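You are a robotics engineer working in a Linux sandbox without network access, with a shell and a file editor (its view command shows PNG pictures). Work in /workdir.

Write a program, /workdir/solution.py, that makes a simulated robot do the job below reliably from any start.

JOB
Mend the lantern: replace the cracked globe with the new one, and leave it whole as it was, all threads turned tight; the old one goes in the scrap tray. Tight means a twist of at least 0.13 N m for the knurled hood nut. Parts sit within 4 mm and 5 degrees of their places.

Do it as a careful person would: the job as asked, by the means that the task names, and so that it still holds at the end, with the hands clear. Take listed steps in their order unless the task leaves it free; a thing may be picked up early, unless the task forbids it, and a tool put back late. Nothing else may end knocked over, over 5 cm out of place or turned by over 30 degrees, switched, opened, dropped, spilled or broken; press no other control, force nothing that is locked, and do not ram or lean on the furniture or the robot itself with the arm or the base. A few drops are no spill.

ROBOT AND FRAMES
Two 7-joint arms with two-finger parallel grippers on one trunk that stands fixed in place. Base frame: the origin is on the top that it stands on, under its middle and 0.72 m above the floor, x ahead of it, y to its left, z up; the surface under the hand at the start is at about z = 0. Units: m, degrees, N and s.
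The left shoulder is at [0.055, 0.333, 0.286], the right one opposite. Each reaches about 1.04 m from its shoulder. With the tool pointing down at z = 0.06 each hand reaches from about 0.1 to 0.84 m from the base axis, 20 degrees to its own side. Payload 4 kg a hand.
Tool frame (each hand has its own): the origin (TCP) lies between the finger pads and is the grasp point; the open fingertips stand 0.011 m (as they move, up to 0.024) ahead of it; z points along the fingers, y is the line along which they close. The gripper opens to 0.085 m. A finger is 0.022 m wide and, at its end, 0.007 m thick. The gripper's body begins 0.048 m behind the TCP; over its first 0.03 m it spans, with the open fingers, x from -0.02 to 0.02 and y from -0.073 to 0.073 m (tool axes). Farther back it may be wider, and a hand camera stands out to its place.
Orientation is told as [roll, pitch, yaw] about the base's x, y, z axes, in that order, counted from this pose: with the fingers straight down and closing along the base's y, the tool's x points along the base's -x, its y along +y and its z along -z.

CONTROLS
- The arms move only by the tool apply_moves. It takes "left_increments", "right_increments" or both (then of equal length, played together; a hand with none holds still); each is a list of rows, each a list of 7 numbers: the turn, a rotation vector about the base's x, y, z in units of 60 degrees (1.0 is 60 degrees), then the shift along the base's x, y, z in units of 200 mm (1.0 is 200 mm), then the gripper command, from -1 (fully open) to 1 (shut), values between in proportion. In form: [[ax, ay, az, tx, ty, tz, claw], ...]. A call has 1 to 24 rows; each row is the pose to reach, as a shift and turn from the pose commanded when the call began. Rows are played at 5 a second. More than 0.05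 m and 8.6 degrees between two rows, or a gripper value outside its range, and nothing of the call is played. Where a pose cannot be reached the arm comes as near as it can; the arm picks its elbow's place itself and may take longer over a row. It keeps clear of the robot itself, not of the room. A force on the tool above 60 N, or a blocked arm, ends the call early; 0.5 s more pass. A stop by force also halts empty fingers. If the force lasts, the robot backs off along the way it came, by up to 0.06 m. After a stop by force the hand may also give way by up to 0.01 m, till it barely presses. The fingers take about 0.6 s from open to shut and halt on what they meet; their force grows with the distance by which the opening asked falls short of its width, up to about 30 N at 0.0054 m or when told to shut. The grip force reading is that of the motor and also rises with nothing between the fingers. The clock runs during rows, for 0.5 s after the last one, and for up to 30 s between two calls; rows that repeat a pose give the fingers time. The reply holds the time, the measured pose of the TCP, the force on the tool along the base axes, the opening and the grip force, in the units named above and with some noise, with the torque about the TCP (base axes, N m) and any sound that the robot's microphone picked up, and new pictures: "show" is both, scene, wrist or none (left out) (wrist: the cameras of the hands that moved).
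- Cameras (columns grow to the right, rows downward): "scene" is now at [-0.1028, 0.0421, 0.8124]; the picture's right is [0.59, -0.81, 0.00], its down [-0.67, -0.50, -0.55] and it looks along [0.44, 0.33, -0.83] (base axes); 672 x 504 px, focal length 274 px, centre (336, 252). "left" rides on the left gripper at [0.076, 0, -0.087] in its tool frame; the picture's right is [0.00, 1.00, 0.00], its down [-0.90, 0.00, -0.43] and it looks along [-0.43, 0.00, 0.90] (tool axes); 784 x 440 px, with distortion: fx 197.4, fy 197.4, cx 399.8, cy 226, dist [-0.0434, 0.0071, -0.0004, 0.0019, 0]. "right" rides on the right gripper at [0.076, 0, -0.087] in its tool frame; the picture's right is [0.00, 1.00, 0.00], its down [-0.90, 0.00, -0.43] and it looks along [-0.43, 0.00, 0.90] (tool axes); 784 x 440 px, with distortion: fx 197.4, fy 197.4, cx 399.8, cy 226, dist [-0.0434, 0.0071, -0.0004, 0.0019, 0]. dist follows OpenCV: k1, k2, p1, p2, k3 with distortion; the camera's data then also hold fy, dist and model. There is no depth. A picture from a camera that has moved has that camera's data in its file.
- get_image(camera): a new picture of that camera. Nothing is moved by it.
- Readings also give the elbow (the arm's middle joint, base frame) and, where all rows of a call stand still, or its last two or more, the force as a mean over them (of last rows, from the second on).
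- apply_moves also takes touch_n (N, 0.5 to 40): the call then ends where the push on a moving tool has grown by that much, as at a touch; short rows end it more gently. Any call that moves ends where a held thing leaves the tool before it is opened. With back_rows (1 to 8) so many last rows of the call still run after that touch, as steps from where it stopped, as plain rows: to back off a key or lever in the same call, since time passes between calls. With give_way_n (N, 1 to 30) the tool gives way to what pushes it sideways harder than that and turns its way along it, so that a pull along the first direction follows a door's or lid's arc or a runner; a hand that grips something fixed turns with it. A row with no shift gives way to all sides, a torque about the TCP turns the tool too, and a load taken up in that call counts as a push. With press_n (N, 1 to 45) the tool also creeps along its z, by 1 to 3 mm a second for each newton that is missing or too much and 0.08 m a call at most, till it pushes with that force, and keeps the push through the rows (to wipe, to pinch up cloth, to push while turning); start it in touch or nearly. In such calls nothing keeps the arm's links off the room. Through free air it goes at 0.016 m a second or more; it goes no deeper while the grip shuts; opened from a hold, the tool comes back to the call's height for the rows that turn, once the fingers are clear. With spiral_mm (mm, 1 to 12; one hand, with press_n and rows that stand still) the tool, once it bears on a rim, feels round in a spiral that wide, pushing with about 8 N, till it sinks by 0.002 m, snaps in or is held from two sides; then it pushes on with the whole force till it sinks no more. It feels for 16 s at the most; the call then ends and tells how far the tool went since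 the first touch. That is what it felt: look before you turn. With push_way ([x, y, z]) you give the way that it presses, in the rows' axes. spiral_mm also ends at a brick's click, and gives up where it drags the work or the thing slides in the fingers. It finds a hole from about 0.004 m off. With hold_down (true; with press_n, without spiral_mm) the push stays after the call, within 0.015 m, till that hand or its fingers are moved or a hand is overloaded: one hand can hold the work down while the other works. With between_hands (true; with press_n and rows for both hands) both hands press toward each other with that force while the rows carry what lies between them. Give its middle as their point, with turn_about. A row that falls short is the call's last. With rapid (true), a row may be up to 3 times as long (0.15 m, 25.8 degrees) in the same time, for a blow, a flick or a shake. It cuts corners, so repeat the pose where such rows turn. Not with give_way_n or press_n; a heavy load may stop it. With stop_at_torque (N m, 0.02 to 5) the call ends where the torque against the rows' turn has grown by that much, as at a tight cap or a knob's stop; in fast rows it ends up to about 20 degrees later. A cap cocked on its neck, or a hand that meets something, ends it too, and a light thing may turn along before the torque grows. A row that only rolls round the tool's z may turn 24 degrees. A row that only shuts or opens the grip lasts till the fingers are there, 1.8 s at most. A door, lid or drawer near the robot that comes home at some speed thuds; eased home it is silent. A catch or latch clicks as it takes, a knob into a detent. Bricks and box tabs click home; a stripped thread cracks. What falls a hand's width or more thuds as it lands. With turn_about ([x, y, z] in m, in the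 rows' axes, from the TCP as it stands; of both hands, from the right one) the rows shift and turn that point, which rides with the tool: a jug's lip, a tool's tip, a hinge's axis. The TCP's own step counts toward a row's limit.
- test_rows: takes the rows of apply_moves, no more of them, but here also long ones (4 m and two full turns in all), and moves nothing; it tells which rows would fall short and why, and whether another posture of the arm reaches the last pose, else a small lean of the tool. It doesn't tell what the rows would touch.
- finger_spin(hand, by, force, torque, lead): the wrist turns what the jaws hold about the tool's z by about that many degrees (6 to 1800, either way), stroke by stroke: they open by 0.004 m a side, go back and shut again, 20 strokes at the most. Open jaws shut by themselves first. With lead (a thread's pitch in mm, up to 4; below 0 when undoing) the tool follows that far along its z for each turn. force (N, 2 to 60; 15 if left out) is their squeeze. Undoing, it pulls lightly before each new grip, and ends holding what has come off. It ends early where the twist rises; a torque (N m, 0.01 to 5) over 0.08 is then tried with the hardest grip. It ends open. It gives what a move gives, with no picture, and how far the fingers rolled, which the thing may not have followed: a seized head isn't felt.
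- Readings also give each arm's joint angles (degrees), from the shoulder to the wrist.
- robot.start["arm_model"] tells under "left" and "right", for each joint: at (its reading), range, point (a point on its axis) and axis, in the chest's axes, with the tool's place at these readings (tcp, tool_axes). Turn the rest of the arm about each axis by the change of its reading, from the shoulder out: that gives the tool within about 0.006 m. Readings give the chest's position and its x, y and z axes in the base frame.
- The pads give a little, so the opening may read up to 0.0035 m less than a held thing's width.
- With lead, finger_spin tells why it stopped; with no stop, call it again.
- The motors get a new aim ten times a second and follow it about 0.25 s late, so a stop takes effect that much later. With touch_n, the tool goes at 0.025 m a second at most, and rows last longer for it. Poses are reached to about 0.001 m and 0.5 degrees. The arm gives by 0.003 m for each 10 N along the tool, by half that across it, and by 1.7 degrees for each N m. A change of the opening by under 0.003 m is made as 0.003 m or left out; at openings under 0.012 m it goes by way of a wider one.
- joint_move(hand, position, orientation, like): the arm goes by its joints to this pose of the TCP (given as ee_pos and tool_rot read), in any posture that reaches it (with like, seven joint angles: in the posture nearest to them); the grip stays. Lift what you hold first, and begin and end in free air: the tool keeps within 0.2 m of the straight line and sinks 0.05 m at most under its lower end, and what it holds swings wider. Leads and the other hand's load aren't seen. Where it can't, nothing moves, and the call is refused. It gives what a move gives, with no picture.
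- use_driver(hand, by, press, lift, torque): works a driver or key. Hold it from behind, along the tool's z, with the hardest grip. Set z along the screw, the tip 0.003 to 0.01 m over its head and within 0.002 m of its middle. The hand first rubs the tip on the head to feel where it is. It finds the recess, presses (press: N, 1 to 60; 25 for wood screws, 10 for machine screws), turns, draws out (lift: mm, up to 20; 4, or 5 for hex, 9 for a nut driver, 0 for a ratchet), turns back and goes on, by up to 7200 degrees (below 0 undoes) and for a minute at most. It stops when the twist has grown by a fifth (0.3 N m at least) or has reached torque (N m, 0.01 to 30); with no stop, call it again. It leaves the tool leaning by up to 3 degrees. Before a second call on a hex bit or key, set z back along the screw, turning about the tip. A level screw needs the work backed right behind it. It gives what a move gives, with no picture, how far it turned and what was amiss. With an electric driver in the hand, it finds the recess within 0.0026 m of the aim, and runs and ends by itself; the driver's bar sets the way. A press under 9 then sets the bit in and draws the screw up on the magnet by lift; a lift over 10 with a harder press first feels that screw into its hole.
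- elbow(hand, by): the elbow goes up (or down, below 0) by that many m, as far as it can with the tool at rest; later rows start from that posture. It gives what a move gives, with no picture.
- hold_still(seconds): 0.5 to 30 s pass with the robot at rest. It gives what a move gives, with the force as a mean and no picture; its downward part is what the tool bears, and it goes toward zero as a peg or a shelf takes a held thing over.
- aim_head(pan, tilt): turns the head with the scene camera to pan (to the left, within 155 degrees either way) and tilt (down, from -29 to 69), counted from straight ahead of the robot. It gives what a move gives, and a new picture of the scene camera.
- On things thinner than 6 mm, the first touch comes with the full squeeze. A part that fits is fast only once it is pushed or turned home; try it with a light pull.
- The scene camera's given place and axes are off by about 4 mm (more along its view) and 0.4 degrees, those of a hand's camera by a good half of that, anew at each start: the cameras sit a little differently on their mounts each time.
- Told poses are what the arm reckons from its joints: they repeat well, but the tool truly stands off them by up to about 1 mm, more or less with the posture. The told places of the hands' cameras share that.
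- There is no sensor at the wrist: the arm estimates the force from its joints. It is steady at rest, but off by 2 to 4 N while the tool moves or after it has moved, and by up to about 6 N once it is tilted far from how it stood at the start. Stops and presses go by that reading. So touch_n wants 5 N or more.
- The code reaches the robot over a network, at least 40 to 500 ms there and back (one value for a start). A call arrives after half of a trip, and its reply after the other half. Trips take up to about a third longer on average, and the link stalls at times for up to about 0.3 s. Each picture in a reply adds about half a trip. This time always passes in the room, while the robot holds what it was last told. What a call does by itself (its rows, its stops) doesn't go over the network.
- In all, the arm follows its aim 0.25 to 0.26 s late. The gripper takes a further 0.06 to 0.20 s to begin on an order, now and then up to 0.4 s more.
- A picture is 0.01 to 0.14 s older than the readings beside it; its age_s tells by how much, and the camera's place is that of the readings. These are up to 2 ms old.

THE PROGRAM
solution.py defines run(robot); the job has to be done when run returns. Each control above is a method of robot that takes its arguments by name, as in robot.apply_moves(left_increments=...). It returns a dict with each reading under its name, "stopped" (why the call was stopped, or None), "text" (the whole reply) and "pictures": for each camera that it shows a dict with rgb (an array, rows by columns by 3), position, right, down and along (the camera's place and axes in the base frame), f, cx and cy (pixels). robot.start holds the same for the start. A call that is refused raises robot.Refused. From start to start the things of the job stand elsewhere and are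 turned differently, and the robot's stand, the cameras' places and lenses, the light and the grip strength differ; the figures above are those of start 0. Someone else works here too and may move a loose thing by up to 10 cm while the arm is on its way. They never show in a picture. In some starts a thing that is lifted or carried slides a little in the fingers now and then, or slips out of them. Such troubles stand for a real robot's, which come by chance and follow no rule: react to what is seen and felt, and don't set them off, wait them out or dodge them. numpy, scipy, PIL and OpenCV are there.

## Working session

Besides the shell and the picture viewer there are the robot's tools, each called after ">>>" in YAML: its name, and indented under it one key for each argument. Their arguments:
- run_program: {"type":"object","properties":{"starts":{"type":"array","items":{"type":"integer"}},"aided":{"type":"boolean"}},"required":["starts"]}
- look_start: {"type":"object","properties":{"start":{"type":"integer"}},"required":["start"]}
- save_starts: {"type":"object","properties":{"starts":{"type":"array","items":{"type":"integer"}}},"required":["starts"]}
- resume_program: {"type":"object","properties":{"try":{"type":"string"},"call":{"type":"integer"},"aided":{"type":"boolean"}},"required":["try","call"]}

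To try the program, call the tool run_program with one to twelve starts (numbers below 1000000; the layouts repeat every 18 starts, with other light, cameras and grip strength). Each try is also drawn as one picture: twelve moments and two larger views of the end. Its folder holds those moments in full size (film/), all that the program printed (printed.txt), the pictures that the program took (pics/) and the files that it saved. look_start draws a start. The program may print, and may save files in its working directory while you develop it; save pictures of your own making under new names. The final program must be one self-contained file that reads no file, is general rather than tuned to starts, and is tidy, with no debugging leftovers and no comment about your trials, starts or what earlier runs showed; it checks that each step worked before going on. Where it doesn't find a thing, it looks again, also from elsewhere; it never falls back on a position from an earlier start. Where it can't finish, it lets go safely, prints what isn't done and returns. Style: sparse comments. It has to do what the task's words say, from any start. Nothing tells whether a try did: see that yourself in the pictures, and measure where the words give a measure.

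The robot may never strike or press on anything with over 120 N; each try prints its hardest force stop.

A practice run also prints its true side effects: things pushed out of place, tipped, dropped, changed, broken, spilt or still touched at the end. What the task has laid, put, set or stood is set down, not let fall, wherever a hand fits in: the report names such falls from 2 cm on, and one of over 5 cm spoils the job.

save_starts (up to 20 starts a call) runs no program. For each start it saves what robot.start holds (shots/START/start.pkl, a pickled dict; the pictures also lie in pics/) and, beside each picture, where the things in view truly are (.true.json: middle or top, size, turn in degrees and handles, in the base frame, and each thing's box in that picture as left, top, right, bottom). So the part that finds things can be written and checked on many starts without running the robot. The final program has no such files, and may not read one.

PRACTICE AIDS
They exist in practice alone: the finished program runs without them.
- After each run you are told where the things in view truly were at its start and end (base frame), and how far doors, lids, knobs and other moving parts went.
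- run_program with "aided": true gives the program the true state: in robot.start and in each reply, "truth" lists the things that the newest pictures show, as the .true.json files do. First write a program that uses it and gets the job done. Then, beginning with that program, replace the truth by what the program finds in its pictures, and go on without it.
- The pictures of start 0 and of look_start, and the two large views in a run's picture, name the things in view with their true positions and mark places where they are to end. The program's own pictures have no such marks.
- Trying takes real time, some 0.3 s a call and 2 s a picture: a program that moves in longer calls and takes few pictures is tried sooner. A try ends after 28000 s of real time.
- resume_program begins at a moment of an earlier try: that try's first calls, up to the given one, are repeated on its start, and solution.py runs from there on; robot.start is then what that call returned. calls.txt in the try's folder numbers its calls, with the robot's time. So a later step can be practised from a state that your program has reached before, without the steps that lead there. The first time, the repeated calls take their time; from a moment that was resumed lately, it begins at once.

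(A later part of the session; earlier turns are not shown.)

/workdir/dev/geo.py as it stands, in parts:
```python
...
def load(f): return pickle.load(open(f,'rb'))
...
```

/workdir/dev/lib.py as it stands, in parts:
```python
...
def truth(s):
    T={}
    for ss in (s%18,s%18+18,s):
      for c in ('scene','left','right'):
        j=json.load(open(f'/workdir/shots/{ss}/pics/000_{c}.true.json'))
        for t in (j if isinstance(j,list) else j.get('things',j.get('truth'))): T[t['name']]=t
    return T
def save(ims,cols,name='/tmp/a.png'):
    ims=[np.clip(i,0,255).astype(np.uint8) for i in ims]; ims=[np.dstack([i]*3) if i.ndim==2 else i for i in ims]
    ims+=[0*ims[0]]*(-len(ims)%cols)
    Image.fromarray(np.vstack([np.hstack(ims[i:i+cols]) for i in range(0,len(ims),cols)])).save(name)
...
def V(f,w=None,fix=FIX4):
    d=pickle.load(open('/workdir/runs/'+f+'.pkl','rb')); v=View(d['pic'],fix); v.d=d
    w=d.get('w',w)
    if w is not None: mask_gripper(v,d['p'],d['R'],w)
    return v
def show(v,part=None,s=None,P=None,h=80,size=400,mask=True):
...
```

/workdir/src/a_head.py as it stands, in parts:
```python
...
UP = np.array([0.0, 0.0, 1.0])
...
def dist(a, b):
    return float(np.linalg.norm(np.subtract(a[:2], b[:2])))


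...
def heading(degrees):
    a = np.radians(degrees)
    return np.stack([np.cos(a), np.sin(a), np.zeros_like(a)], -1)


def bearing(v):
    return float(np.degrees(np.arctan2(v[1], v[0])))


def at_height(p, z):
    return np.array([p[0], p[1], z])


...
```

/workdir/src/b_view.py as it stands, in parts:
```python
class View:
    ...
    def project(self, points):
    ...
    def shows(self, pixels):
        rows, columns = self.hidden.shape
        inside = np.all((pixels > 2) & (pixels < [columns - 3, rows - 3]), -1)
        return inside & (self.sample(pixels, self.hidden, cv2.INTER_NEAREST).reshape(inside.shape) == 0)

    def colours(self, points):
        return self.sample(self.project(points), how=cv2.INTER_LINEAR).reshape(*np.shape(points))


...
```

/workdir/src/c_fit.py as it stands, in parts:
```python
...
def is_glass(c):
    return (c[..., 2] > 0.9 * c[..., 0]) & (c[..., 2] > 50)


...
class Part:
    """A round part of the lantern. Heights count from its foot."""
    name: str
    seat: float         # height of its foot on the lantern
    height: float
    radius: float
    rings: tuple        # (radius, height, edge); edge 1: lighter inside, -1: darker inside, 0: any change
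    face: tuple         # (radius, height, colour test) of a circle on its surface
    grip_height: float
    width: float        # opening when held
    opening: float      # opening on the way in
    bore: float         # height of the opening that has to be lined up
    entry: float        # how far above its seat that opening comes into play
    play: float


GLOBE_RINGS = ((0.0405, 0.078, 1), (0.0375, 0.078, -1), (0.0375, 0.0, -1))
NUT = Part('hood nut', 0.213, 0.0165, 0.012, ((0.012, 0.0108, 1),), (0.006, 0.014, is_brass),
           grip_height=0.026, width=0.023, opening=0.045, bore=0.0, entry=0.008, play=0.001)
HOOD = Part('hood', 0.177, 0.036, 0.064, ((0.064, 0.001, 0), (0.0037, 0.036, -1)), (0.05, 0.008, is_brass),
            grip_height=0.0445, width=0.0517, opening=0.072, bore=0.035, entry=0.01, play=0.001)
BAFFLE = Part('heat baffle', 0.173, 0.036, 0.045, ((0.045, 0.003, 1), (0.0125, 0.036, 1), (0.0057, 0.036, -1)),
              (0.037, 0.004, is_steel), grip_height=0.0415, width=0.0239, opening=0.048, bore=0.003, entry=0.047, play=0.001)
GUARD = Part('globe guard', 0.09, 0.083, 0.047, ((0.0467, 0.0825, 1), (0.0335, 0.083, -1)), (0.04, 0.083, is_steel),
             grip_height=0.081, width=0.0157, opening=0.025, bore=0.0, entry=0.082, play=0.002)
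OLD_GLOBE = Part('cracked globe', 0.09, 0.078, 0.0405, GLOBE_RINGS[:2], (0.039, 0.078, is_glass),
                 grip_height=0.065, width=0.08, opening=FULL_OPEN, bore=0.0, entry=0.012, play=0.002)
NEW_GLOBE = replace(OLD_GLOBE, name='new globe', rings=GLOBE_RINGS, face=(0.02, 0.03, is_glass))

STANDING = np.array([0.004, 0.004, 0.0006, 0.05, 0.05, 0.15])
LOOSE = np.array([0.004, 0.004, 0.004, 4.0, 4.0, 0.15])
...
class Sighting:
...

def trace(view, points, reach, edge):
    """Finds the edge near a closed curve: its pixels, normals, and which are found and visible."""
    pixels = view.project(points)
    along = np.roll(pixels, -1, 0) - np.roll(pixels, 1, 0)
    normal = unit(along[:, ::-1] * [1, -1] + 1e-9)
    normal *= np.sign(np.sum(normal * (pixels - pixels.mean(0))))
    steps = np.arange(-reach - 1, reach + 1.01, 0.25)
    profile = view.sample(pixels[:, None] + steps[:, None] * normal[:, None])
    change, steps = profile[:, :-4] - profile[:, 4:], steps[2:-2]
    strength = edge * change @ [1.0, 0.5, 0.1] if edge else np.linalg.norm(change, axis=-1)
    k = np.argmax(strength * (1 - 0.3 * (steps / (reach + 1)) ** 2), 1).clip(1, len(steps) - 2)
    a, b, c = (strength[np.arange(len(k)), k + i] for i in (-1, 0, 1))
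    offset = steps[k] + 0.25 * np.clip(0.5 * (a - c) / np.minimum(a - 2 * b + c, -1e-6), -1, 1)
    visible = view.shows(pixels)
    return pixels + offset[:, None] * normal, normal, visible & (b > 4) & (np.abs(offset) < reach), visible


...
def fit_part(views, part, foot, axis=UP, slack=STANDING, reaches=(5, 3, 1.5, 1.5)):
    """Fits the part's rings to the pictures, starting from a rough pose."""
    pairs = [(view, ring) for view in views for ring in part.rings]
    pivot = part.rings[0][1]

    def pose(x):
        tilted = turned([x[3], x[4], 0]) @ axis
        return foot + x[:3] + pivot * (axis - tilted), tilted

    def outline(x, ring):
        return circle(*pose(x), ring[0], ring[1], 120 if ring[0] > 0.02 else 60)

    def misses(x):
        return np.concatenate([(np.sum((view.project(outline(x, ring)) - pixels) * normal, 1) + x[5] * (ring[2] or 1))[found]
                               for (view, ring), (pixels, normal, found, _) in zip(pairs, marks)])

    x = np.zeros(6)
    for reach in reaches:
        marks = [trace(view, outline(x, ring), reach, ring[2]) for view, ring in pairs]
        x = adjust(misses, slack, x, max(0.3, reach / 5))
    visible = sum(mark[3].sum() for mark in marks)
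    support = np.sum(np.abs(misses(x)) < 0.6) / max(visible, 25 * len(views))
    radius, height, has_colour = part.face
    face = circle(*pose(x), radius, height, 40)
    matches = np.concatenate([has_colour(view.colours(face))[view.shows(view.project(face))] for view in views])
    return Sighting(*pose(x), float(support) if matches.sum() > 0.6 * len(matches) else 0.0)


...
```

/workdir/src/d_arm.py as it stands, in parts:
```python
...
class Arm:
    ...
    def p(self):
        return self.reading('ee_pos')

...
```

>>> run_program:
  starts: [0,8]

```text
start 0: the program ran to its end; ended at 74 s after 22 calls; force stops 0; side effects: none; picture: runs/022_start0/film.png
truly, at the start (base frame, m): globe middle [0.153, 0.187, 0.039], turned 76.0 degrees; globe guard middle [0.255, 0.283, 0.132], turned -135.0 degrees; lantern hood middle [0.255, 0.283, 0.195], turned -135.0 degrees; knurled hood nut middle [0.255, 0.283, 0.221], turned -135.0 degrees; cracked globe middle [0.255, 0.283, 0.129], turned -135.0 degrees; scrap top [0.453, 0.509, 0.004], turned -135.0 degrees; lantern leaflet middle [0.37, 0.014, 0.133], turned -133.0 degrees
truly, at the end (base frame, m): globe middle [0.153, 0.187, 0.039], turned 76.0 degrees; globe guard middle [0.255, 0.283, 0.132], turned -135.0 degrees; lantern hood middle [0.255, 0.283, 0.195], turned -135.0 degrees; knurled hood nut middle [0.255, 0.283, 0.221], turned -135.0 degrees; cracked globe middle [0.255, 0.283, 0.129], turned -135.0 degrees; scrap top [0.453, 0.509, 0.004], turned -135.0 degrees; storm lantern middle [0.256, 0.285, 0.11], turned -135.0 degrees; lantern leaflet middle [0.37, 0.014, 0.133], turned -133.0 degrees
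140 35 t 25 [14, 8, -22, 98, 14, 107, -162] dev 0.02 [254.7, 281.8, 360.6]
0 0 t 30 [-12, 15, -34, 82, 8, 85, -8] dev 0.046 [449.3, 232.6, 359.5]
-140 35 t 35 [-56, 17, -66, 98, -5, 103, 141] dev 0.096 [255.2, 281.8, 360.3]
-60 35 t 38 [-80, -7, -50, 111, -39, 85, 112] dev 0.049 [352.1, 256.8, 359.8]
100 0 t 44 [-96, -45, -40, 108, -28, 107, -29] dev 0.372 [254.7, 281.7, 360.3]
140 35 t 46 [-109, -69, -46, 98, -19, 114, -60] dev 0.45 [255.0, 281.2, 359.9]
#13 [51] left hand out of reach, approached as far as the arm can: row 1
   elbow t 51 [-104, -13, -123, 98, 10, 103, -143] dev 0.086 [255.8, 281.2, 360.0]
0 0 t 56 [-143, -14, -145, 82, -8, 86, 12] dev 0.064 [449.1, 233.1, 360.4]
#15 [57] left hand out of reach, approached as far as the arm can: row 1
   elbow t 57 [-143, -14, -145, 82, -8, 86, 12] dev 0.064 [448.9, 232.9, 360.3]
-140 35 t 61 [-154, -10, -139, 98, -13, 109, 170] dev 0.06 [254.7, 281.7, 359.6]
#17 [63] left hand out of reach, approached as far as the arm can: row 1
   elbow t 63 [-154, -10, -139, 98, -13, 109, 170] dev 0.06 [254.6, 281.5, 359.9]
-60 35 t 66 [-146, 7, -126, 111, -30, 77, 102] dev 0.024 [352.0, 257.5, 359.7]
#19 [67] left hand out of reach, approached as far as the arm can: row 1
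   elbow t 67 [-146, 7, -126, 111, -30, 77, 102] dev 0.024 [351.8, 257.7, 359.7]
100 0 t 73 [-134, 16, -154, 109, 7, 86, -107] dev 0.042 [255.2, 281.1, 360.8]
#22 [74] left hand out of reach, approached as far as the arm can: row 1
   elbow t 74 [-134, 16, -154, 109, 7, 86, -107] dev 0.041 [255.2, 281.1, 360.5]
 [-0.11, 0.15, 0.0]
right_grip_width: 0.0853
right_gripper_force: 0.0
right_joint angles: [1.0, -4.6, 1.2, 79.0, -0.1, 105.4, 0.1]
right_elbow: [0.027, -0.3361, 0.7051]
chest position: [-0.0001, 0.0, 0.2858]
chest axes: [[1.0, 0.0, 0.0], [0.0, 1.0, 0.0], [0.0, 0.0, 1.0]]
head pan, tilt: [-0.1, 62.1]

start 8: the program ran to its end; ended at 71 s after 22 calls; force stops 0; side effects: none; picture: runs/022_start8/film.png
truly, at the start (base frame, m): globe middle [0.194, 0.154, 0.039], turned 111.0 degrees; globe guard middle [0.212, -0.042, 0.132], turned 135.0 degrees; lantern hood middle [0.212, -0.042, 0.195], turned 135.0 degrees; knurled hood nut middle [0.212, -0.042, 0.221], turned 135.0 degrees; cracked globe middle [0.212, -0.042, 0.129], turned 135.0 degrees; scrap top [0.438, -0.241, 0.004], turned 135.0 degrees; storm lantern middle [0.214, -0.044, 0.11], turned 135.0 degrees; scrap tray middle [0.438, -0.241, 0.015], turned 135.0 degrees
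truly, at the end (base frame, m): globe middle [0.194, 0.154, 0.039], turned 111.0 degrees; globe guard middle [0.212, -0.042, 0.132], turned 135.0 degrees; lantern hood middle [0.212, -0.042, 0.195], turned 135.0 degrees; knurled hood nut middle [0.212, -0.042, 0.221], turned 135.0 degrees; cracked globe middle [0.212, -0.042, 0.129], turned 135.0 degrees; scrap top [0.438, -0.241, 0.004], turned 135.0 degrees; storm lantern middle [0.214, -0.044, 0.11], turned 135.0 degrees
140 35 t 24 [28, 26, -31, 77, -8, 108, 141] dev 0.061 [212.0, -44.8, 360.0]
0 0 t 29 [64, 30, 4, 57, -2, 94, 2] dev 0.008 [306.5, 130.3, 359.7]
-140 35 t 34 [100, 25, 38, 79, 7, 108, -138] dev 0.074 [212.2, -45.3, 359.9]
-60 35 t 36 [104, 9, 21, 98, 34, 72, -92] dev 0.021 [258.6, 42.7, 359.9]
100 0 t 43 [75, 1, 14, 96, 0, 83, 101] dev 0.002 [212.8, -45.8, 360.3]
140 35 t 45 [57, 23, 15, 79, -19, 112, 158] dev 0.027 [211.7, -45.6, 359.1]
#13 [46] right hand out of reach, approached as far as the arm can: row 1
   elbow t 46 [57, 23, 15, 79, -18, 112, 158] dev 0.027 [211.5, -45.6, 359.4]
0 0 t 51 [85, 34, 49, 58, -25, 97, 17] dev 0.095 [306.4, 130.9, 360.2]
#15 [53] right hand out of reach, approached as far as the arm can: row 1
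   elbow t 53 [74, 30, 26, 58, -13, 94, 9] dev 0.048 [306.6, 130.6, 360.4]
-140 35 t 58 [114, 33, 67, 80, -1, 107, -123] dev 0.149 [211.8, -45.2, 360.6]
#17 [60] right hand out of reach, approached as far as the arm can: row 1
   elbow t 60 [91, 24, 24, 79, 11, 108, -144] dev 0.045 [212.7, -45.5, 359.5]
-60 35 t 63 [94, 9, 8, 97, 35, 73, -94] dev 0.008 [258.9, 43.3, 360.3]
#19 [64] right hand out of reach, approached as far as the arm can: row 1
   elbow t 64 [94, 9, 8, 97, 35, 73, -94] dev 0.008 [259.0, 43.0, 360.1]
100 0 t 70 [65, 1, 3, 96, 0, 83, 100] dev 0.001 [212.5, -46.1, 360.3]
#22 [71] right hand out of reach, approached as far as the arm can: row 1
   elbow t 71 [65, 1, 3, 96, 0, 83, 100] dev 0.001 [212.6, -45.9, 359.6]
.1
right_joint angles: [64.8, 1.3, 3.2, 95.5, 0.2, 83.2, 100.2]
right_elbow: [0.0691, -0.323, 0.7059]
right hand out of reach, approached as far as the arm can: row 1
chest position: [-0.0001, 0.0002, 0.2857]
chest axes: [[1.0, 0.0, 0.0], [0.0, 1.0, 0.0], [0.0, 0.0, 1.0]]
head pan, tilt: [0.0, 62.0]
```

```bash
cd /workdir
sed -n '/take_off(hood nut/,$p' runs/021_start5/log.txt | grep -v "^  File\|^    \S" | cut -c1-170 | tail -32
```

```text
#114 [262] apply l p=[178.2,619.9,93.0] r=[-0.1,0.2,-112.3] F=[0.3,-1.4,-1.6] Tz=0.03 w=51.6 q=[-36,26,42,130,-30,34,33]
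#115 [262] look_in_hand() -> <[178.8,620.1,49.2] t0.5 s1.00> foot [0.3,0.6,43.8] ax [0.6,-0.3,-57.3]
   #116 T lantern hood [0.179, 0.62, 0.058] yaw -128.0 tilt 0
#116 [264] apply l p=[179.1,619.5,84.1] r=[0.2,-0.2,-112.4] F=[-0.5,-1.1,-1.6] Tz=-0.08 w=51.6 q=[-38,27,40,130,-32,33,35]
   #117 T lantern hood [0.179, 0.62, 0.018] yaw -128.0 tilt 0
#117 [267] apply l p=[179.5,620.2,43.9] r=[0.1,-0.3,-112.4] F=[1.0,-0.2,-0.2] Tz=0.08 w=51.6 q=[-45,32,32,131,-40,26,42] stopped in row 12 (left hand): TOUCH
#117 [267] feel_down(0.0400,0.0080) -> -0.0002
#118 [268] apply l p=[179.5,620.3,43.9] r=[0.1,-0.3,-112.4] F=[0.6,-0.2,-0.3] Tz=0.08 w=72.0 q=[-45,32,32,131,-40,26,42]
#119 [270] apply l p=[178.7,620.4,84.8] r=[0.1,-0.2,-112.4] F=[0.6,-0.8,-0.7] Tz=-0.24 w=72.0 q=[-38,27,39,130,-32,33,34]
#119 [270] set_down([179.9,620.4,0.0]) -> True
#119 [270] take_off(hood) -> None
#119 [270] stance_at(heat baffle,[119.9,120.4,173.0]) -> St(106,0,0)
#120 [271] apply l p=[178.8,620.5,84.5] r=[0.1,-0.3,-112.4] F=[0.7,-0.8,-0.7] Tz=-0.24 w=48.0 q=[-38,27,39,130,-32,33,34]
#121 [274] apply l p=[179.0,620.0,280.2] r=[0.1,-0.1,-112.5] F=[0.3,-0.8,-0.6] Tz=-0.09 w=48.0 q=[-20,3,52,110,-2,68,4]
#122 [279] apply l p=[118.8,120.3,279.1] r=[-0.1,-0.3,105.7] F=[-0.6,-0.1,0.3] Tz=0.02 w=48.0 q=[51,-10,-19,120,-4,70,6]
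#123 [280] apply l p=[120.6,121.1,244.4] r=[0.2,0.1,105.9] F=[-0.4,-0.1,-0.7] Tz=0.03 w=47.5 q=[50,-8,-20,126,-3,62,6]
#124 [280] sight(heat baffle,[119.9,120.4,173.0],0.0200) -> [119.9,119.6,173.0]
#125 [282] apply l p=[120.7,119.3,245.3] r=[0.2,0.2,105.9] F=[0.2,-0.4,0.5] Tz=0.03 w=47.5 q=[50,-8,-20,126,-3,62,6]
#126 [284] apply l p=[119.8,119.5,244.1] r=[0.2,0.2,105.9] F=[0.4,-0.6,0.0] Tz=0.11 w=48.0 q=[50,-8,-20,126,-3,62,6]
#127 [287] apply l p=[120.2,119.8,214.2] r=[0.2,0.1,105.9] F=[0.0,0.1,0.0] Tz=-0.02 w=47.5 q=[50,-5,-21,130,-2,55,4]
#127 [287] feel_down(0.0296,0) -> None
#128 [289] apply l p=[120.2,119.7,214.4] r=[0.2,0.1,105.9] F=[0.1,-0.3,-0.1] Tz=-0.04 w=24.0 q=[50,-5,-21,130,-2,55,4]
#128 [289] pick(heat baffle) -> None
   #129 T heat baffle [0.119, 0.121, 0.211] yaw 84.0 tilt 0
#129 [291] apply l p=[119.6,119.8,234.8] r=[0.2,0.2,105.9] F=[0.8,0.1,-1.6] Tz=-0.03 w=24.0 q=[50,-7,-20,127,-3,60,5]
   #130 T heat baffle [0.119, 0.121, 0.261] yaw 84.0 tilt 0
#130 [292] apply l p=[119.5,120.0,284.4] r=[0.2,0.2,105.9] F=[1.1,-0.4,-1.0] Tz=-0.08 w=24.0 q=[50,-11,-19,120,-4,70,7]
#131 [292] look_in_hand() -> <[119.1,120.9,242.4] t0.1 s0.78> foot [-1.1,-0.1,42.0] ax [0.3,0.2,-57.3]
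#131 [292] stance_at(heat baffle,[-260.1,60.4,0.0],St(106,0,0)) -> St(40,0,0)
Traceback (most recent call last):
<run_path>.Trouble: there is no clear way for the arm
```

```bash
cd /workdir && cat > dev/sup.py <<'E'
exec(open('/workdir/dev/lib.py').read())
import re,collections
P={p.name:p for p in (NUT,HOOD,BAFFLE,GUARD,OLD_GLOBE,NEW_GLOBE)}
TN={'hood nut':'knurled hood nut','hood':'lantern hood','new globe':'globe'}
out=collections.defaultdict(list)
for log in sorted(glob.glob(sys.argv[1]+'/log.txt')):
    run=log.split('/')[-2]; part=None
    for l in open(log):
        m=re.match(r'#(\d+) \[\d+\] (sight|sits_well|look_in_hand|stance_at|over_nut)\((.*?)[,)]',l)
        if not m: continue
        n,kind,name=int(m[1]),m[2],m[3]
        if kind=='stance_at': part=P[name]; continue
        if kind=='over_nut': part=NUT; continue
        pt=P.get(name,part)
        d=pickle.load(open(f'/workdir/runs/{run}/{n:03d}.pkl','rb')); v=V(f'{run}/{n:03d}',fix=d['mount'])
        t=[t for t in d['truth'] if t['name']==TN.get(pt.name,pt.name)]
        if not t or t[0]['tilt']>4: continue
        foot=np.array(t[0]['centre'])-pt.height/2*UP
        if kind!='look_in_hand': foot[2]=pt.seat if foot[2]>.05 else 0
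        s=fit_part([v],pt,foot,slack=LOOSE if kind!='sight' and pt is not NUT else STANDING)
        out[pt.name,kind,'L' if dist(foot,truth(int(run.split('start')[1]))['lantern hood']['centre'])<.02 else 'B'].append((s.support,dist(s.foot,foot)*1000,f'{run[4:]}/{n}'))
for k,v in sorted(out.items()):
    v.sort(); print(k,len(v),'sup',[round(x[0],2) for x in v[:3]],round(np.median([x[0] for x in v]),2),v[0][2],'err max',round(max(x[1] for x in v),1))
E
sed -i 's/return (c\[..., 2\] > 0.9 \* c\[..., 0\]) & (c\[..., 2\] > 50)/return (c[..., 2] > 0.72 * c[..., 0]) \& (c[..., 2] > 40)/' src/c_fit.py; python dev/sup.py 'runs/021*'
```

```text
('cracked globe', 'look_in_hand', 'B') 2 sup [0.81, 0.95] 0.88 start0/170 err max 4.5
('cracked globe', 'look_in_hand', 'L') 4 sup [0.61, 0.62, 0.64] 0.63 start1/170 err max 12.9
('cracked globe', 'sight', 'L') 4 sup [0.5, 0.53, 0.65] 0.59 start0/161 err max 1.8
('globe guard', 'look_in_hand', 'B') 7 sup [0.79, 0.82, 0.85] 0.87 start0/222 err max 2.8
('globe guard', 'look_in_hand', 'L') 7 sup [0.67, 0.71, 0.74] 0.77 start0/225 err max 3.7
('globe guard', 'sight', 'B') 6 sup [0.87, 0.89, 0.95] 0.96 start0/214 err max 1.3
('globe guard', 'sight', 'L') 4 sup [0.63, 0.74, 0.74] 0.74 start0/143 err max 1.3
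('globe guard', 'sits_well', 'L') 3 sup [0.64, 0.76, 0.8] 0.76 start0/232 err max 1.8
('heat baffle', 'look_in_hand', 'B') 7 sup [0.7, 0.74, 0.84] 0.85 start0/249 err max 1.3
('heat baffle', 'look_in_hand', 'L') 8 sup [0.55, 0.59, 0.72] 0.78 start0/131 err max 1.1
('heat baffle', 'sight', 'B') 6 sup [0.64, 0.69, 0.78] 0.81 start0/245 err max 0.9
('heat baffle', 'sight', 'L') 6 sup [0.39, 0.52, 0.62] 0.63 start7/124 err max 3.0
('heat baffle', 'sits_well', 'L') 3 sup [0.58, 0.73, 0.79] 0.73 start0/259 err max 1.0
('hood', 'look_in_hand', 'B') 9 sup [0.97, 0.98, 1.0] 1.0 start0/273 err max 1.5
('hood', 'look_in_hand', 'L') 11 sup [0.76, 0.77, 0.84] 0.96 start0/276 err max 1.5
('hood', 'sight', 'B') 6 sup [0.86, 0.89, 0.91] 0.93 start0/269 err max 0.8
('hood', 'sight', 'L') 18 sup [0.62, 0.62, 0.63] 0.65 start7/33 err max 1.0
('hood', 'sits_well', 'L') 3 sup [0.72, 0.79, 0.89] 0.79 start0/283 err max 0.6
('hood nut', 'look_in_hand', 'B') 9 sup [0.71, 0.74, 0.8] 0.87 start0/294 err max 1.2
('hood nut', 'look_in_hand', 'L') 9 sup [0.63, 0.68, 0.71] 0.75 start7/98 err max 1.5
('hood nut', 'sight', 'B') 6 sup [0.87, 0.92, 0.97] 0.97 start0/287 err max 0.9
('new globe', 'look_in_hand', 'B') 4 sup [0.65, 0.92, 0.95] 0.94 start0/193 err max 1.4
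('new globe', 'look_in_hand', 'L') 4 sup [0.5, 0.8, 0.83] 0.81 start0/197 err max 1.5
('new globe', 'sight', 'B') 8 sup [0.51, 0.66, 0.84] 0.87 start0/188 err max 1.4
('new globe', 'sight', 'L') 1 sup [0.6] 0.6 start1/216 err max 1.1
('new globe', 'sits_well', 'L') 4 sup [0.46, 0.59, 0.59] 0.59 start0/205 err max 2.9
```

```bash
cd /workdir && for r in 0 4 8; do sed -n '/put_on(new globe/,/put_on(hood nut/p' runs/021_start$r/log.txt | grep "feel_down\|look_in_hand\|put_on\|T globe guard.*tilt [2-9]" | sed 's/look_in_hand() -> <.*\] t/L t/; s/feel_down/fd/; s/ \[[0-9]*\] / /' | cut -c1-75 | tr '\n' ';'; echo; echo; done; python - <<'E'
exec(open('/workdir/dev/lib.py').read())
ims=[]
for f,part in (('021_start0/222',GUARD),('021_start0/225',GUARD),('021_start1/170',OLD_GLOBE),('021_start0/193',NEW_GLOBE)):
    d=pickle.load(open('runs/'+f+'.pkl','rb')); v=V(f,fix=d['mount'])
    t=[t for t in d['truth'] if t['name']==part.name.replace('new ','')][0]; foot=np.array(t['centre'])-part.height/2*UP
    ims.append(show(v,part,Sighting(foot,UP,0),h=140,size=500,mask=False))
save(ims,4)
E
```

```text
#205 put_on(new globe) -> None;#219 fd(0.0395,0) -> None;#222 L t2.5 s0.78> foot [-45.5,-40.0,81.7] ax [31.9,2.1,-47.5];   #224 T globe guard [0.255, 0.281, 0.288] yaw -137.0 tilt 2;#225 L t1.2 s0.65> foot [-44.3,-38.7,82.8] ax [30.9,1.4,-48.2];   #226 T globe guard [0.254, 0.28, 0.278] yaw -137.0 tilt 3;   #227 T globe guard [0.253, 0.281, 0.224] yaw -137.0 tilt 3;   #228 T globe guard [0.254, 0.28, 0.218] yaw -137.0 tilt 3;#229 fd(0.0857,0.0060) -> -0.0013;#232 put_on(globe guard) -> None;   #233 T globe guard [0.25, 0.283, 0.133] yaw -137.0 tilt 2;#246 fd(0.0299,0) -> None;#249 L t0.4 s0.69> foot [-0.7,0.1,41.4] ax [-0.1,0.2,-57.3];#252 L t2.1 s0.58> foot [-0.6,0.7,42.9] ax [-2.1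,0.2,-57.3];#256 fd(0.0515,0.0060) -> -0.0006;#259 put_on(heat baffle) -> None;#270 fd(0.0306,0) -> None;#273 L t0.6 s0.98> foot [0.6,1.1,45.5] ax [0.8,-0.4,-57.3];#276 L t0.4 s0.76> foot [1.3,0.7,44.6] ax [0.2,-0.3,-57.3];#280 fd(0.0139,0.0060) -> -0.0000;#283 put_on(hood) -> None;#291 fd(0.0307,0) -> None;#294 L t0.5 s0.74> foot [-1.0,0.4,25.5] ax [0.1,0.0,-57.3];#297 L t0.6 s0.36> foot [-1.0,0.4,25.5] ax [0.1,0.0,-57.3];#304 fd(0.0064,0.0050) -> 0.0001;#308 put_on(hood nut) -> None;

#207 put_on(new globe) -> None;#222 fd(0.0397,0) -> None;#225 L t1.3 s0.88> foot [-45.2,-39.3,81.7] ax [31.7,0.7,-47.7];#228 L t1.5 s0.86> foot [-45.3,-37.4,80.9] ax [32.1,-0.8,-47.4];#232 fd(0.0857,0.0060) -> 0.0012;#235 put_on(globe guard) -> None;#249 fd(0.0299,0) -> None;#252 L t0.1 s0.87> foot [-1.0,-0.2,43.2] ax [0.2,0.2,-57.3];#255 L t0.7 s0.81> foot [-1.1,-0.3,43.1] ax [0.3,0.1,-57.3];#260 fd(0.0508,0.0060) -> -0.0009;#263 put_on(heat baffle) -> None;#274 fd(0.0304,0) -> None;#277 L t0.7 s1.00> foot [0.6,0.5,45.3] ax [1.1,-0.3,-57.3];#280 L t1.3 s0.96> foot [0.5,-0.5,45.4] ax [1.2,-0.3,-57.3];#285 fd(0.0139,0.0060) -> -0.0001;#288 put_on(hood) -> None;#295 fd(0.0305,0) -> None;#298 L t0.4 s0.92> foot [0.1,-0.7,25.9] ax [-0.2,0.3,-57.3];#301 L t0.3 s0.86> foot [0.4,0.6,25.9] ax [0.0,0.2,-57.3];#305 fd(0.0056,0.0050) -> 0.0004;#309 put_on(hood nut) -> None;

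#210 put_on(new globe) -> None;#226 fd(0.0397,0) -> None;#229 L t1.4 s0.84> foot [-45.1,-40.1,81.1] ax [32.4,1.5,-47.2];#232 L t0.9 s0.83> foot [-43.8,-41.4,81.5] ax [32.1,2.3,-47.4];   #233 T globe guard [0.214, -0.043, 0.278] yaw 133.0 tilt 2;   #234 T globe guard [0.214, -0.043, 0.223] yaw 133.0 tilt 2;   #235 T globe guard [0.215, -0.044, 0.217] yaw 133.0 tilt 2;   #236 T globe guard [0.213, -0.043, 0.217] yaw 133.0 tilt 2;#238 fd(0.0870,0.0060) -> -0.0003;#241 put_on(globe guard) -> None;   #242 T globe guard [0.21, -0.045, 0.133] yaw 133.0 tilt 2;#255 fd(0.0305,0) -> None;#258 L t0.5 s0.88> foot [0.2,-0.5,41.7] ax [0.4,0.1,-57.3];#261 L t0.8 s0.86> foot [0.1,-0.1,42.3] ax [0.6,0.1,-57.3];#268 fd(0.0506,0.0060) -> -0.0013;#271 put_on(heat baffle) -> None;#285 fd(0.0303,0) -> None;#288 L t1.1 s1.00> foot [0.3,-0.6,44.0] ax [1.4,-0.2,-57.3];#291 L t1.5 s0.95> foot [0.6,-0.2,43.8] ax [1.4,-0.3,-57.3];#300 fd(0.0139,0.0060) -> 0.0106;#302 L t1.4 s0.96> foot [0.9,-0.2,43.8] ax [1.3,-0.2,-57.3];#306 fd(0.0142,0.0060) -> 0.0110;#308 L t1.2 s0.97> foot [0.6,-0.2,43.6] ax [1.4,-0.2,-57.3];#313 fd(0.0144,0.0060) -> 0.0004;#316 put_on(hood) -> None;#325 fd(0.0305,0) -> None;#328 L t0.4 s0.89> foot [0.8,0.1,25.0] ax [0.0,0.1,-57.3];#331 L t0.4 s0.79> foot [0.6,0.3,24.9] ax [0.2,-0.1,-57.3];#337 fd(0.0059,0.0050) -> 0.0002;#341 put_on(hood nut) -> None;
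```

View /tmp/a.png

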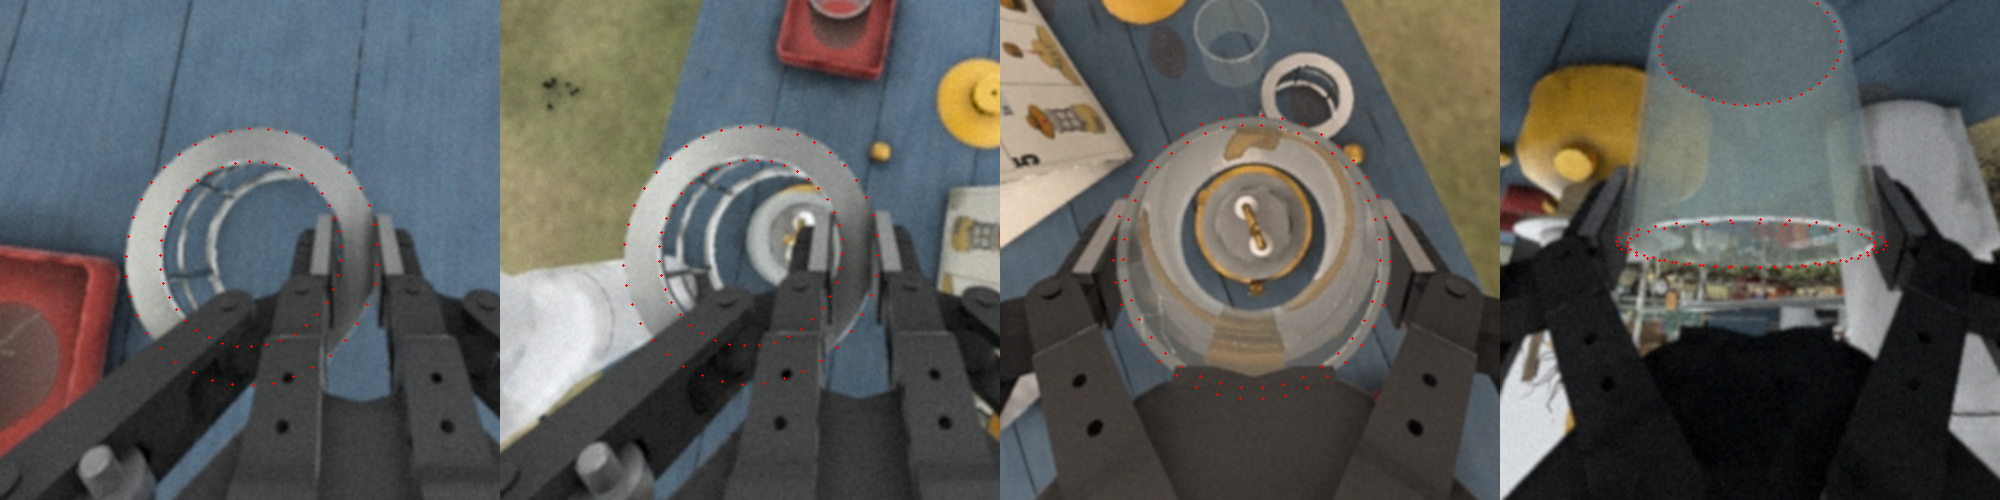

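```bash
cd /workdir && python - <<'E'
exec(open('/workdir/dev/lib.py').read())
import re
ims=[]
for run in ('021_start0','021_start4','021_start8'):
  for l in open(f'runs/{run}/log.txt'):
    m=re.match(r'#(\d+) \[\d+\] sight\(globe guard,.*,0.0\],0.0200',l)
    if not m: continue
    f=f'{run}/{int(m[1]):03d}'; d=pickle.load(open('runs/'+f+'.pkl','rb')); v=V(f,fix=d['mount'])
    t=[t for t in d['truth'] if t['name']=='globe guard'][0]; foot=at_height(t['centre'],0)
    s=fit_part([v],GUARD,foot); foot=at_height(s.foot,0)
    far=bearing(foot-v.eye)
    for z in (0.002,):
        rr=np.arange(.036,.06,.0005); ang=far+np.arange(-70,71,2)
        P=foot+z*UP+rr[:,None,None]*heading(ang)[None]
        c=v.colours(P)[...,0]; print(f,z,np.median(c,1).round().astype(int).tolist()[6:30])
    ims.append(show(v,GUARD,s,h=70,size=500,mask=False))
save(ims,3)
E
```

```text
021_start0/216 0.002 [59, 59, 61, 65, 70, 81, 94, 109, 122, 133, 140, 144, 144, 140, 133, 125, 115, 104, 92, 82, 72, 67, 65, 63]
021_start4/221 0.002 [42, 40, 39, 40, 45, 55, 64, 81, 102, 121, 139, 154, 159, 160, 155, 141, 121, 101, 81, 66, 58, 53, 51, 51]
021_start8/222 0.002 [49, 48, 46, 45, 45, 47, 59, 69, 80, 109, 140, 159, 172, 182, 184, 177, 156, 130, 99, 77, 71, 63, 56, 54]
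```

View /tmp/a.png

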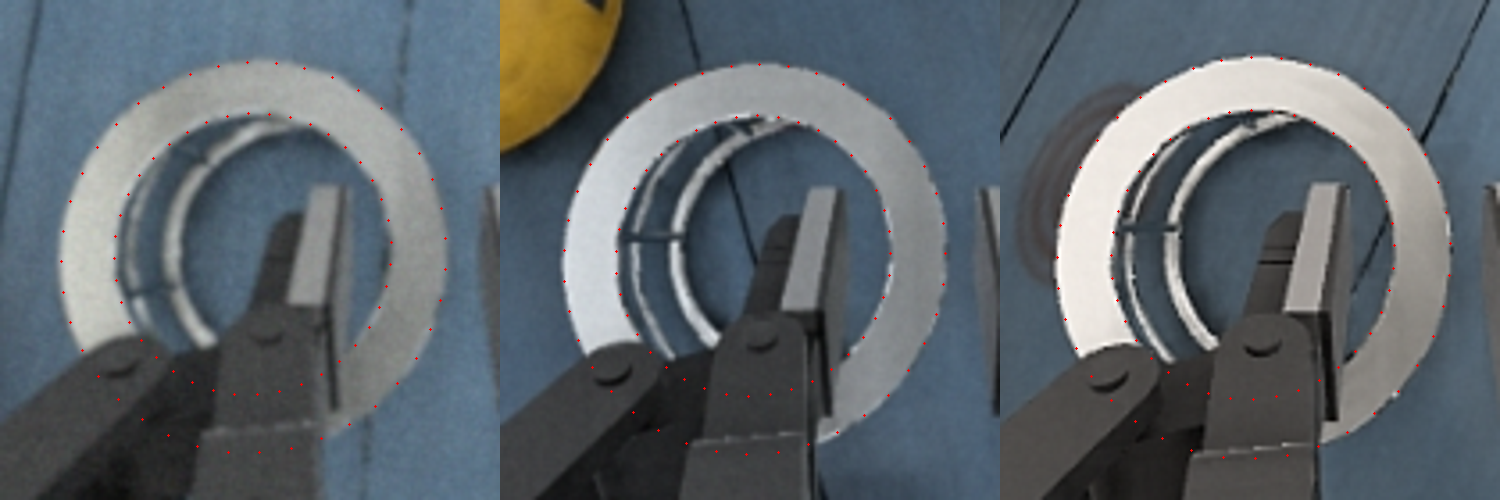

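```bash
cd /workdir && python - <<'E'
p='src/c_fit.py'; s=open(p).read()
s=s.replace("""    play: float

""","""    play: float
    window: float = 1.0  # radius of the opening on top through which its lower rings are seen

""",1)
s=s.replace("""GUARD = Part('globe guard', 0.09, 0.083, 0.047, ((0.0467, 0.0825, 1), (0.0335, 0.083, -1)), (0.04, 0.083, is_steel),
             grip_height=0.081, width=0.0157, opening=0.025, bore=0.0, entry=0.082, play=0.002)""",
"""GUARD = Part('globe guard', 0.09, 0.083, 0.047, ((0.0467, 0.0825, 1), (0.0335, 0.083, -1), (0.0436, 0.0, -1)),
             (0.04, 0.083, is_steel), grip_height=0.081, width=0.0157, opening=0.025, bore=0.0, entry=0.082, play=0.002,
             window=0.031)""")
s=s.replace("GLOBE_RINGS[:2], (0.039","GLOBE_RINGS, (0.039").replace("name='new globe', rings=GLOBE_RINGS, ","name='new globe', ")
s=s.replace("def trace(view, points, reach, edge):","def trace(view, points, reach, edge, unhidden=True):").replace("    visible = view.shows(pixels)\n","    visible = view.shows(pixels) & unhidden\n")
s=s.replace("""    def misses(x):
        return np.concatenate([(np.sum((view.project(outline""","""    def unhidden(x, view, ring):
        base, up = pose(x)
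        points = outline(x, ring)
        rays = view.eye - points
        crossings = points + rays * ((part.height - ring[1]) / (rays @ up))[:, None]
        return (np.linalg.norm(crossings - base - part.height * up, axis=1) < part.window) | (ring[1] > 0)

    def misses(x):
        return np.concatenate([(np.sum((view.project(outline""")
s=s.replace("marks = [trace(view, outline(x, ring), reach, ring[2]) for view, ring in pairs]","marks = [trace(view, outline(x, ring), reach, ring[2], unhidden(x, view, ring)) for view, ring in pairs]")
open(p,'w').write(s)
E
python dev/sup.py 'runs/021*' | grep "globe"
```

```text
('cracked globe', 'look_in_hand', 'B') 2 sup [0.79, 0.9] 0.85 start0/170 err max 2.1
('cracked globe', 'look_in_hand', 'L') 4 sup [0.77, 0.77, 0.78] 0.78 start8/166 err max 1.6
('cracked globe', 'sight', 'L') 4 sup [0.54, 0.58, 0.58] 0.58 start1/164 err max 1.4
('globe guard', 'look_in_hand', 'B') 7 sup [0.78, 0.79, 0.79] 0.82 start1/155 err max 3.1
('globe guard', 'look_in_hand', 'L') 7 sup [0.7, 0.72, 0.76] 0.76 start0/225 err max 2.0
('globe guard', 'sight', 'B') 6 sup [0.85, 0.91, 0.92] 0.92 start0/214 err max 1.3
('globe guard', 'sight', 'L') 4 sup [0.58, 0.63, 0.64] 0.64 start0/143 err max 1.4
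('globe guard', 'sits_well', 'L') 3 sup [0.65, 0.7, 0.78] 0.7 start0/232 err max 5.1
('new globe', 'look_in_hand', 'B') 4 sup [0.65, 0.92, 0.95] 0.94 start0/193 err max 1.4
('new globe', 'look_in_hand', 'L') 4 sup [0.5, 0.8, 0.83] 0.81 start0/197 err max 1.5
('new globe', 'sight', 'B') 8 sup [0.51, 0.66, 0.84] 0.87 start0/188 err max 1.4
('new globe', 'sight', 'L') 1 sup [0.6] 0.6 start1/216 err max 1.1
('new globe', 'sits_well', 'L') 4 sup [0.46, 0.59, 0.59] 0.59 start0/205 err max 2.9
```

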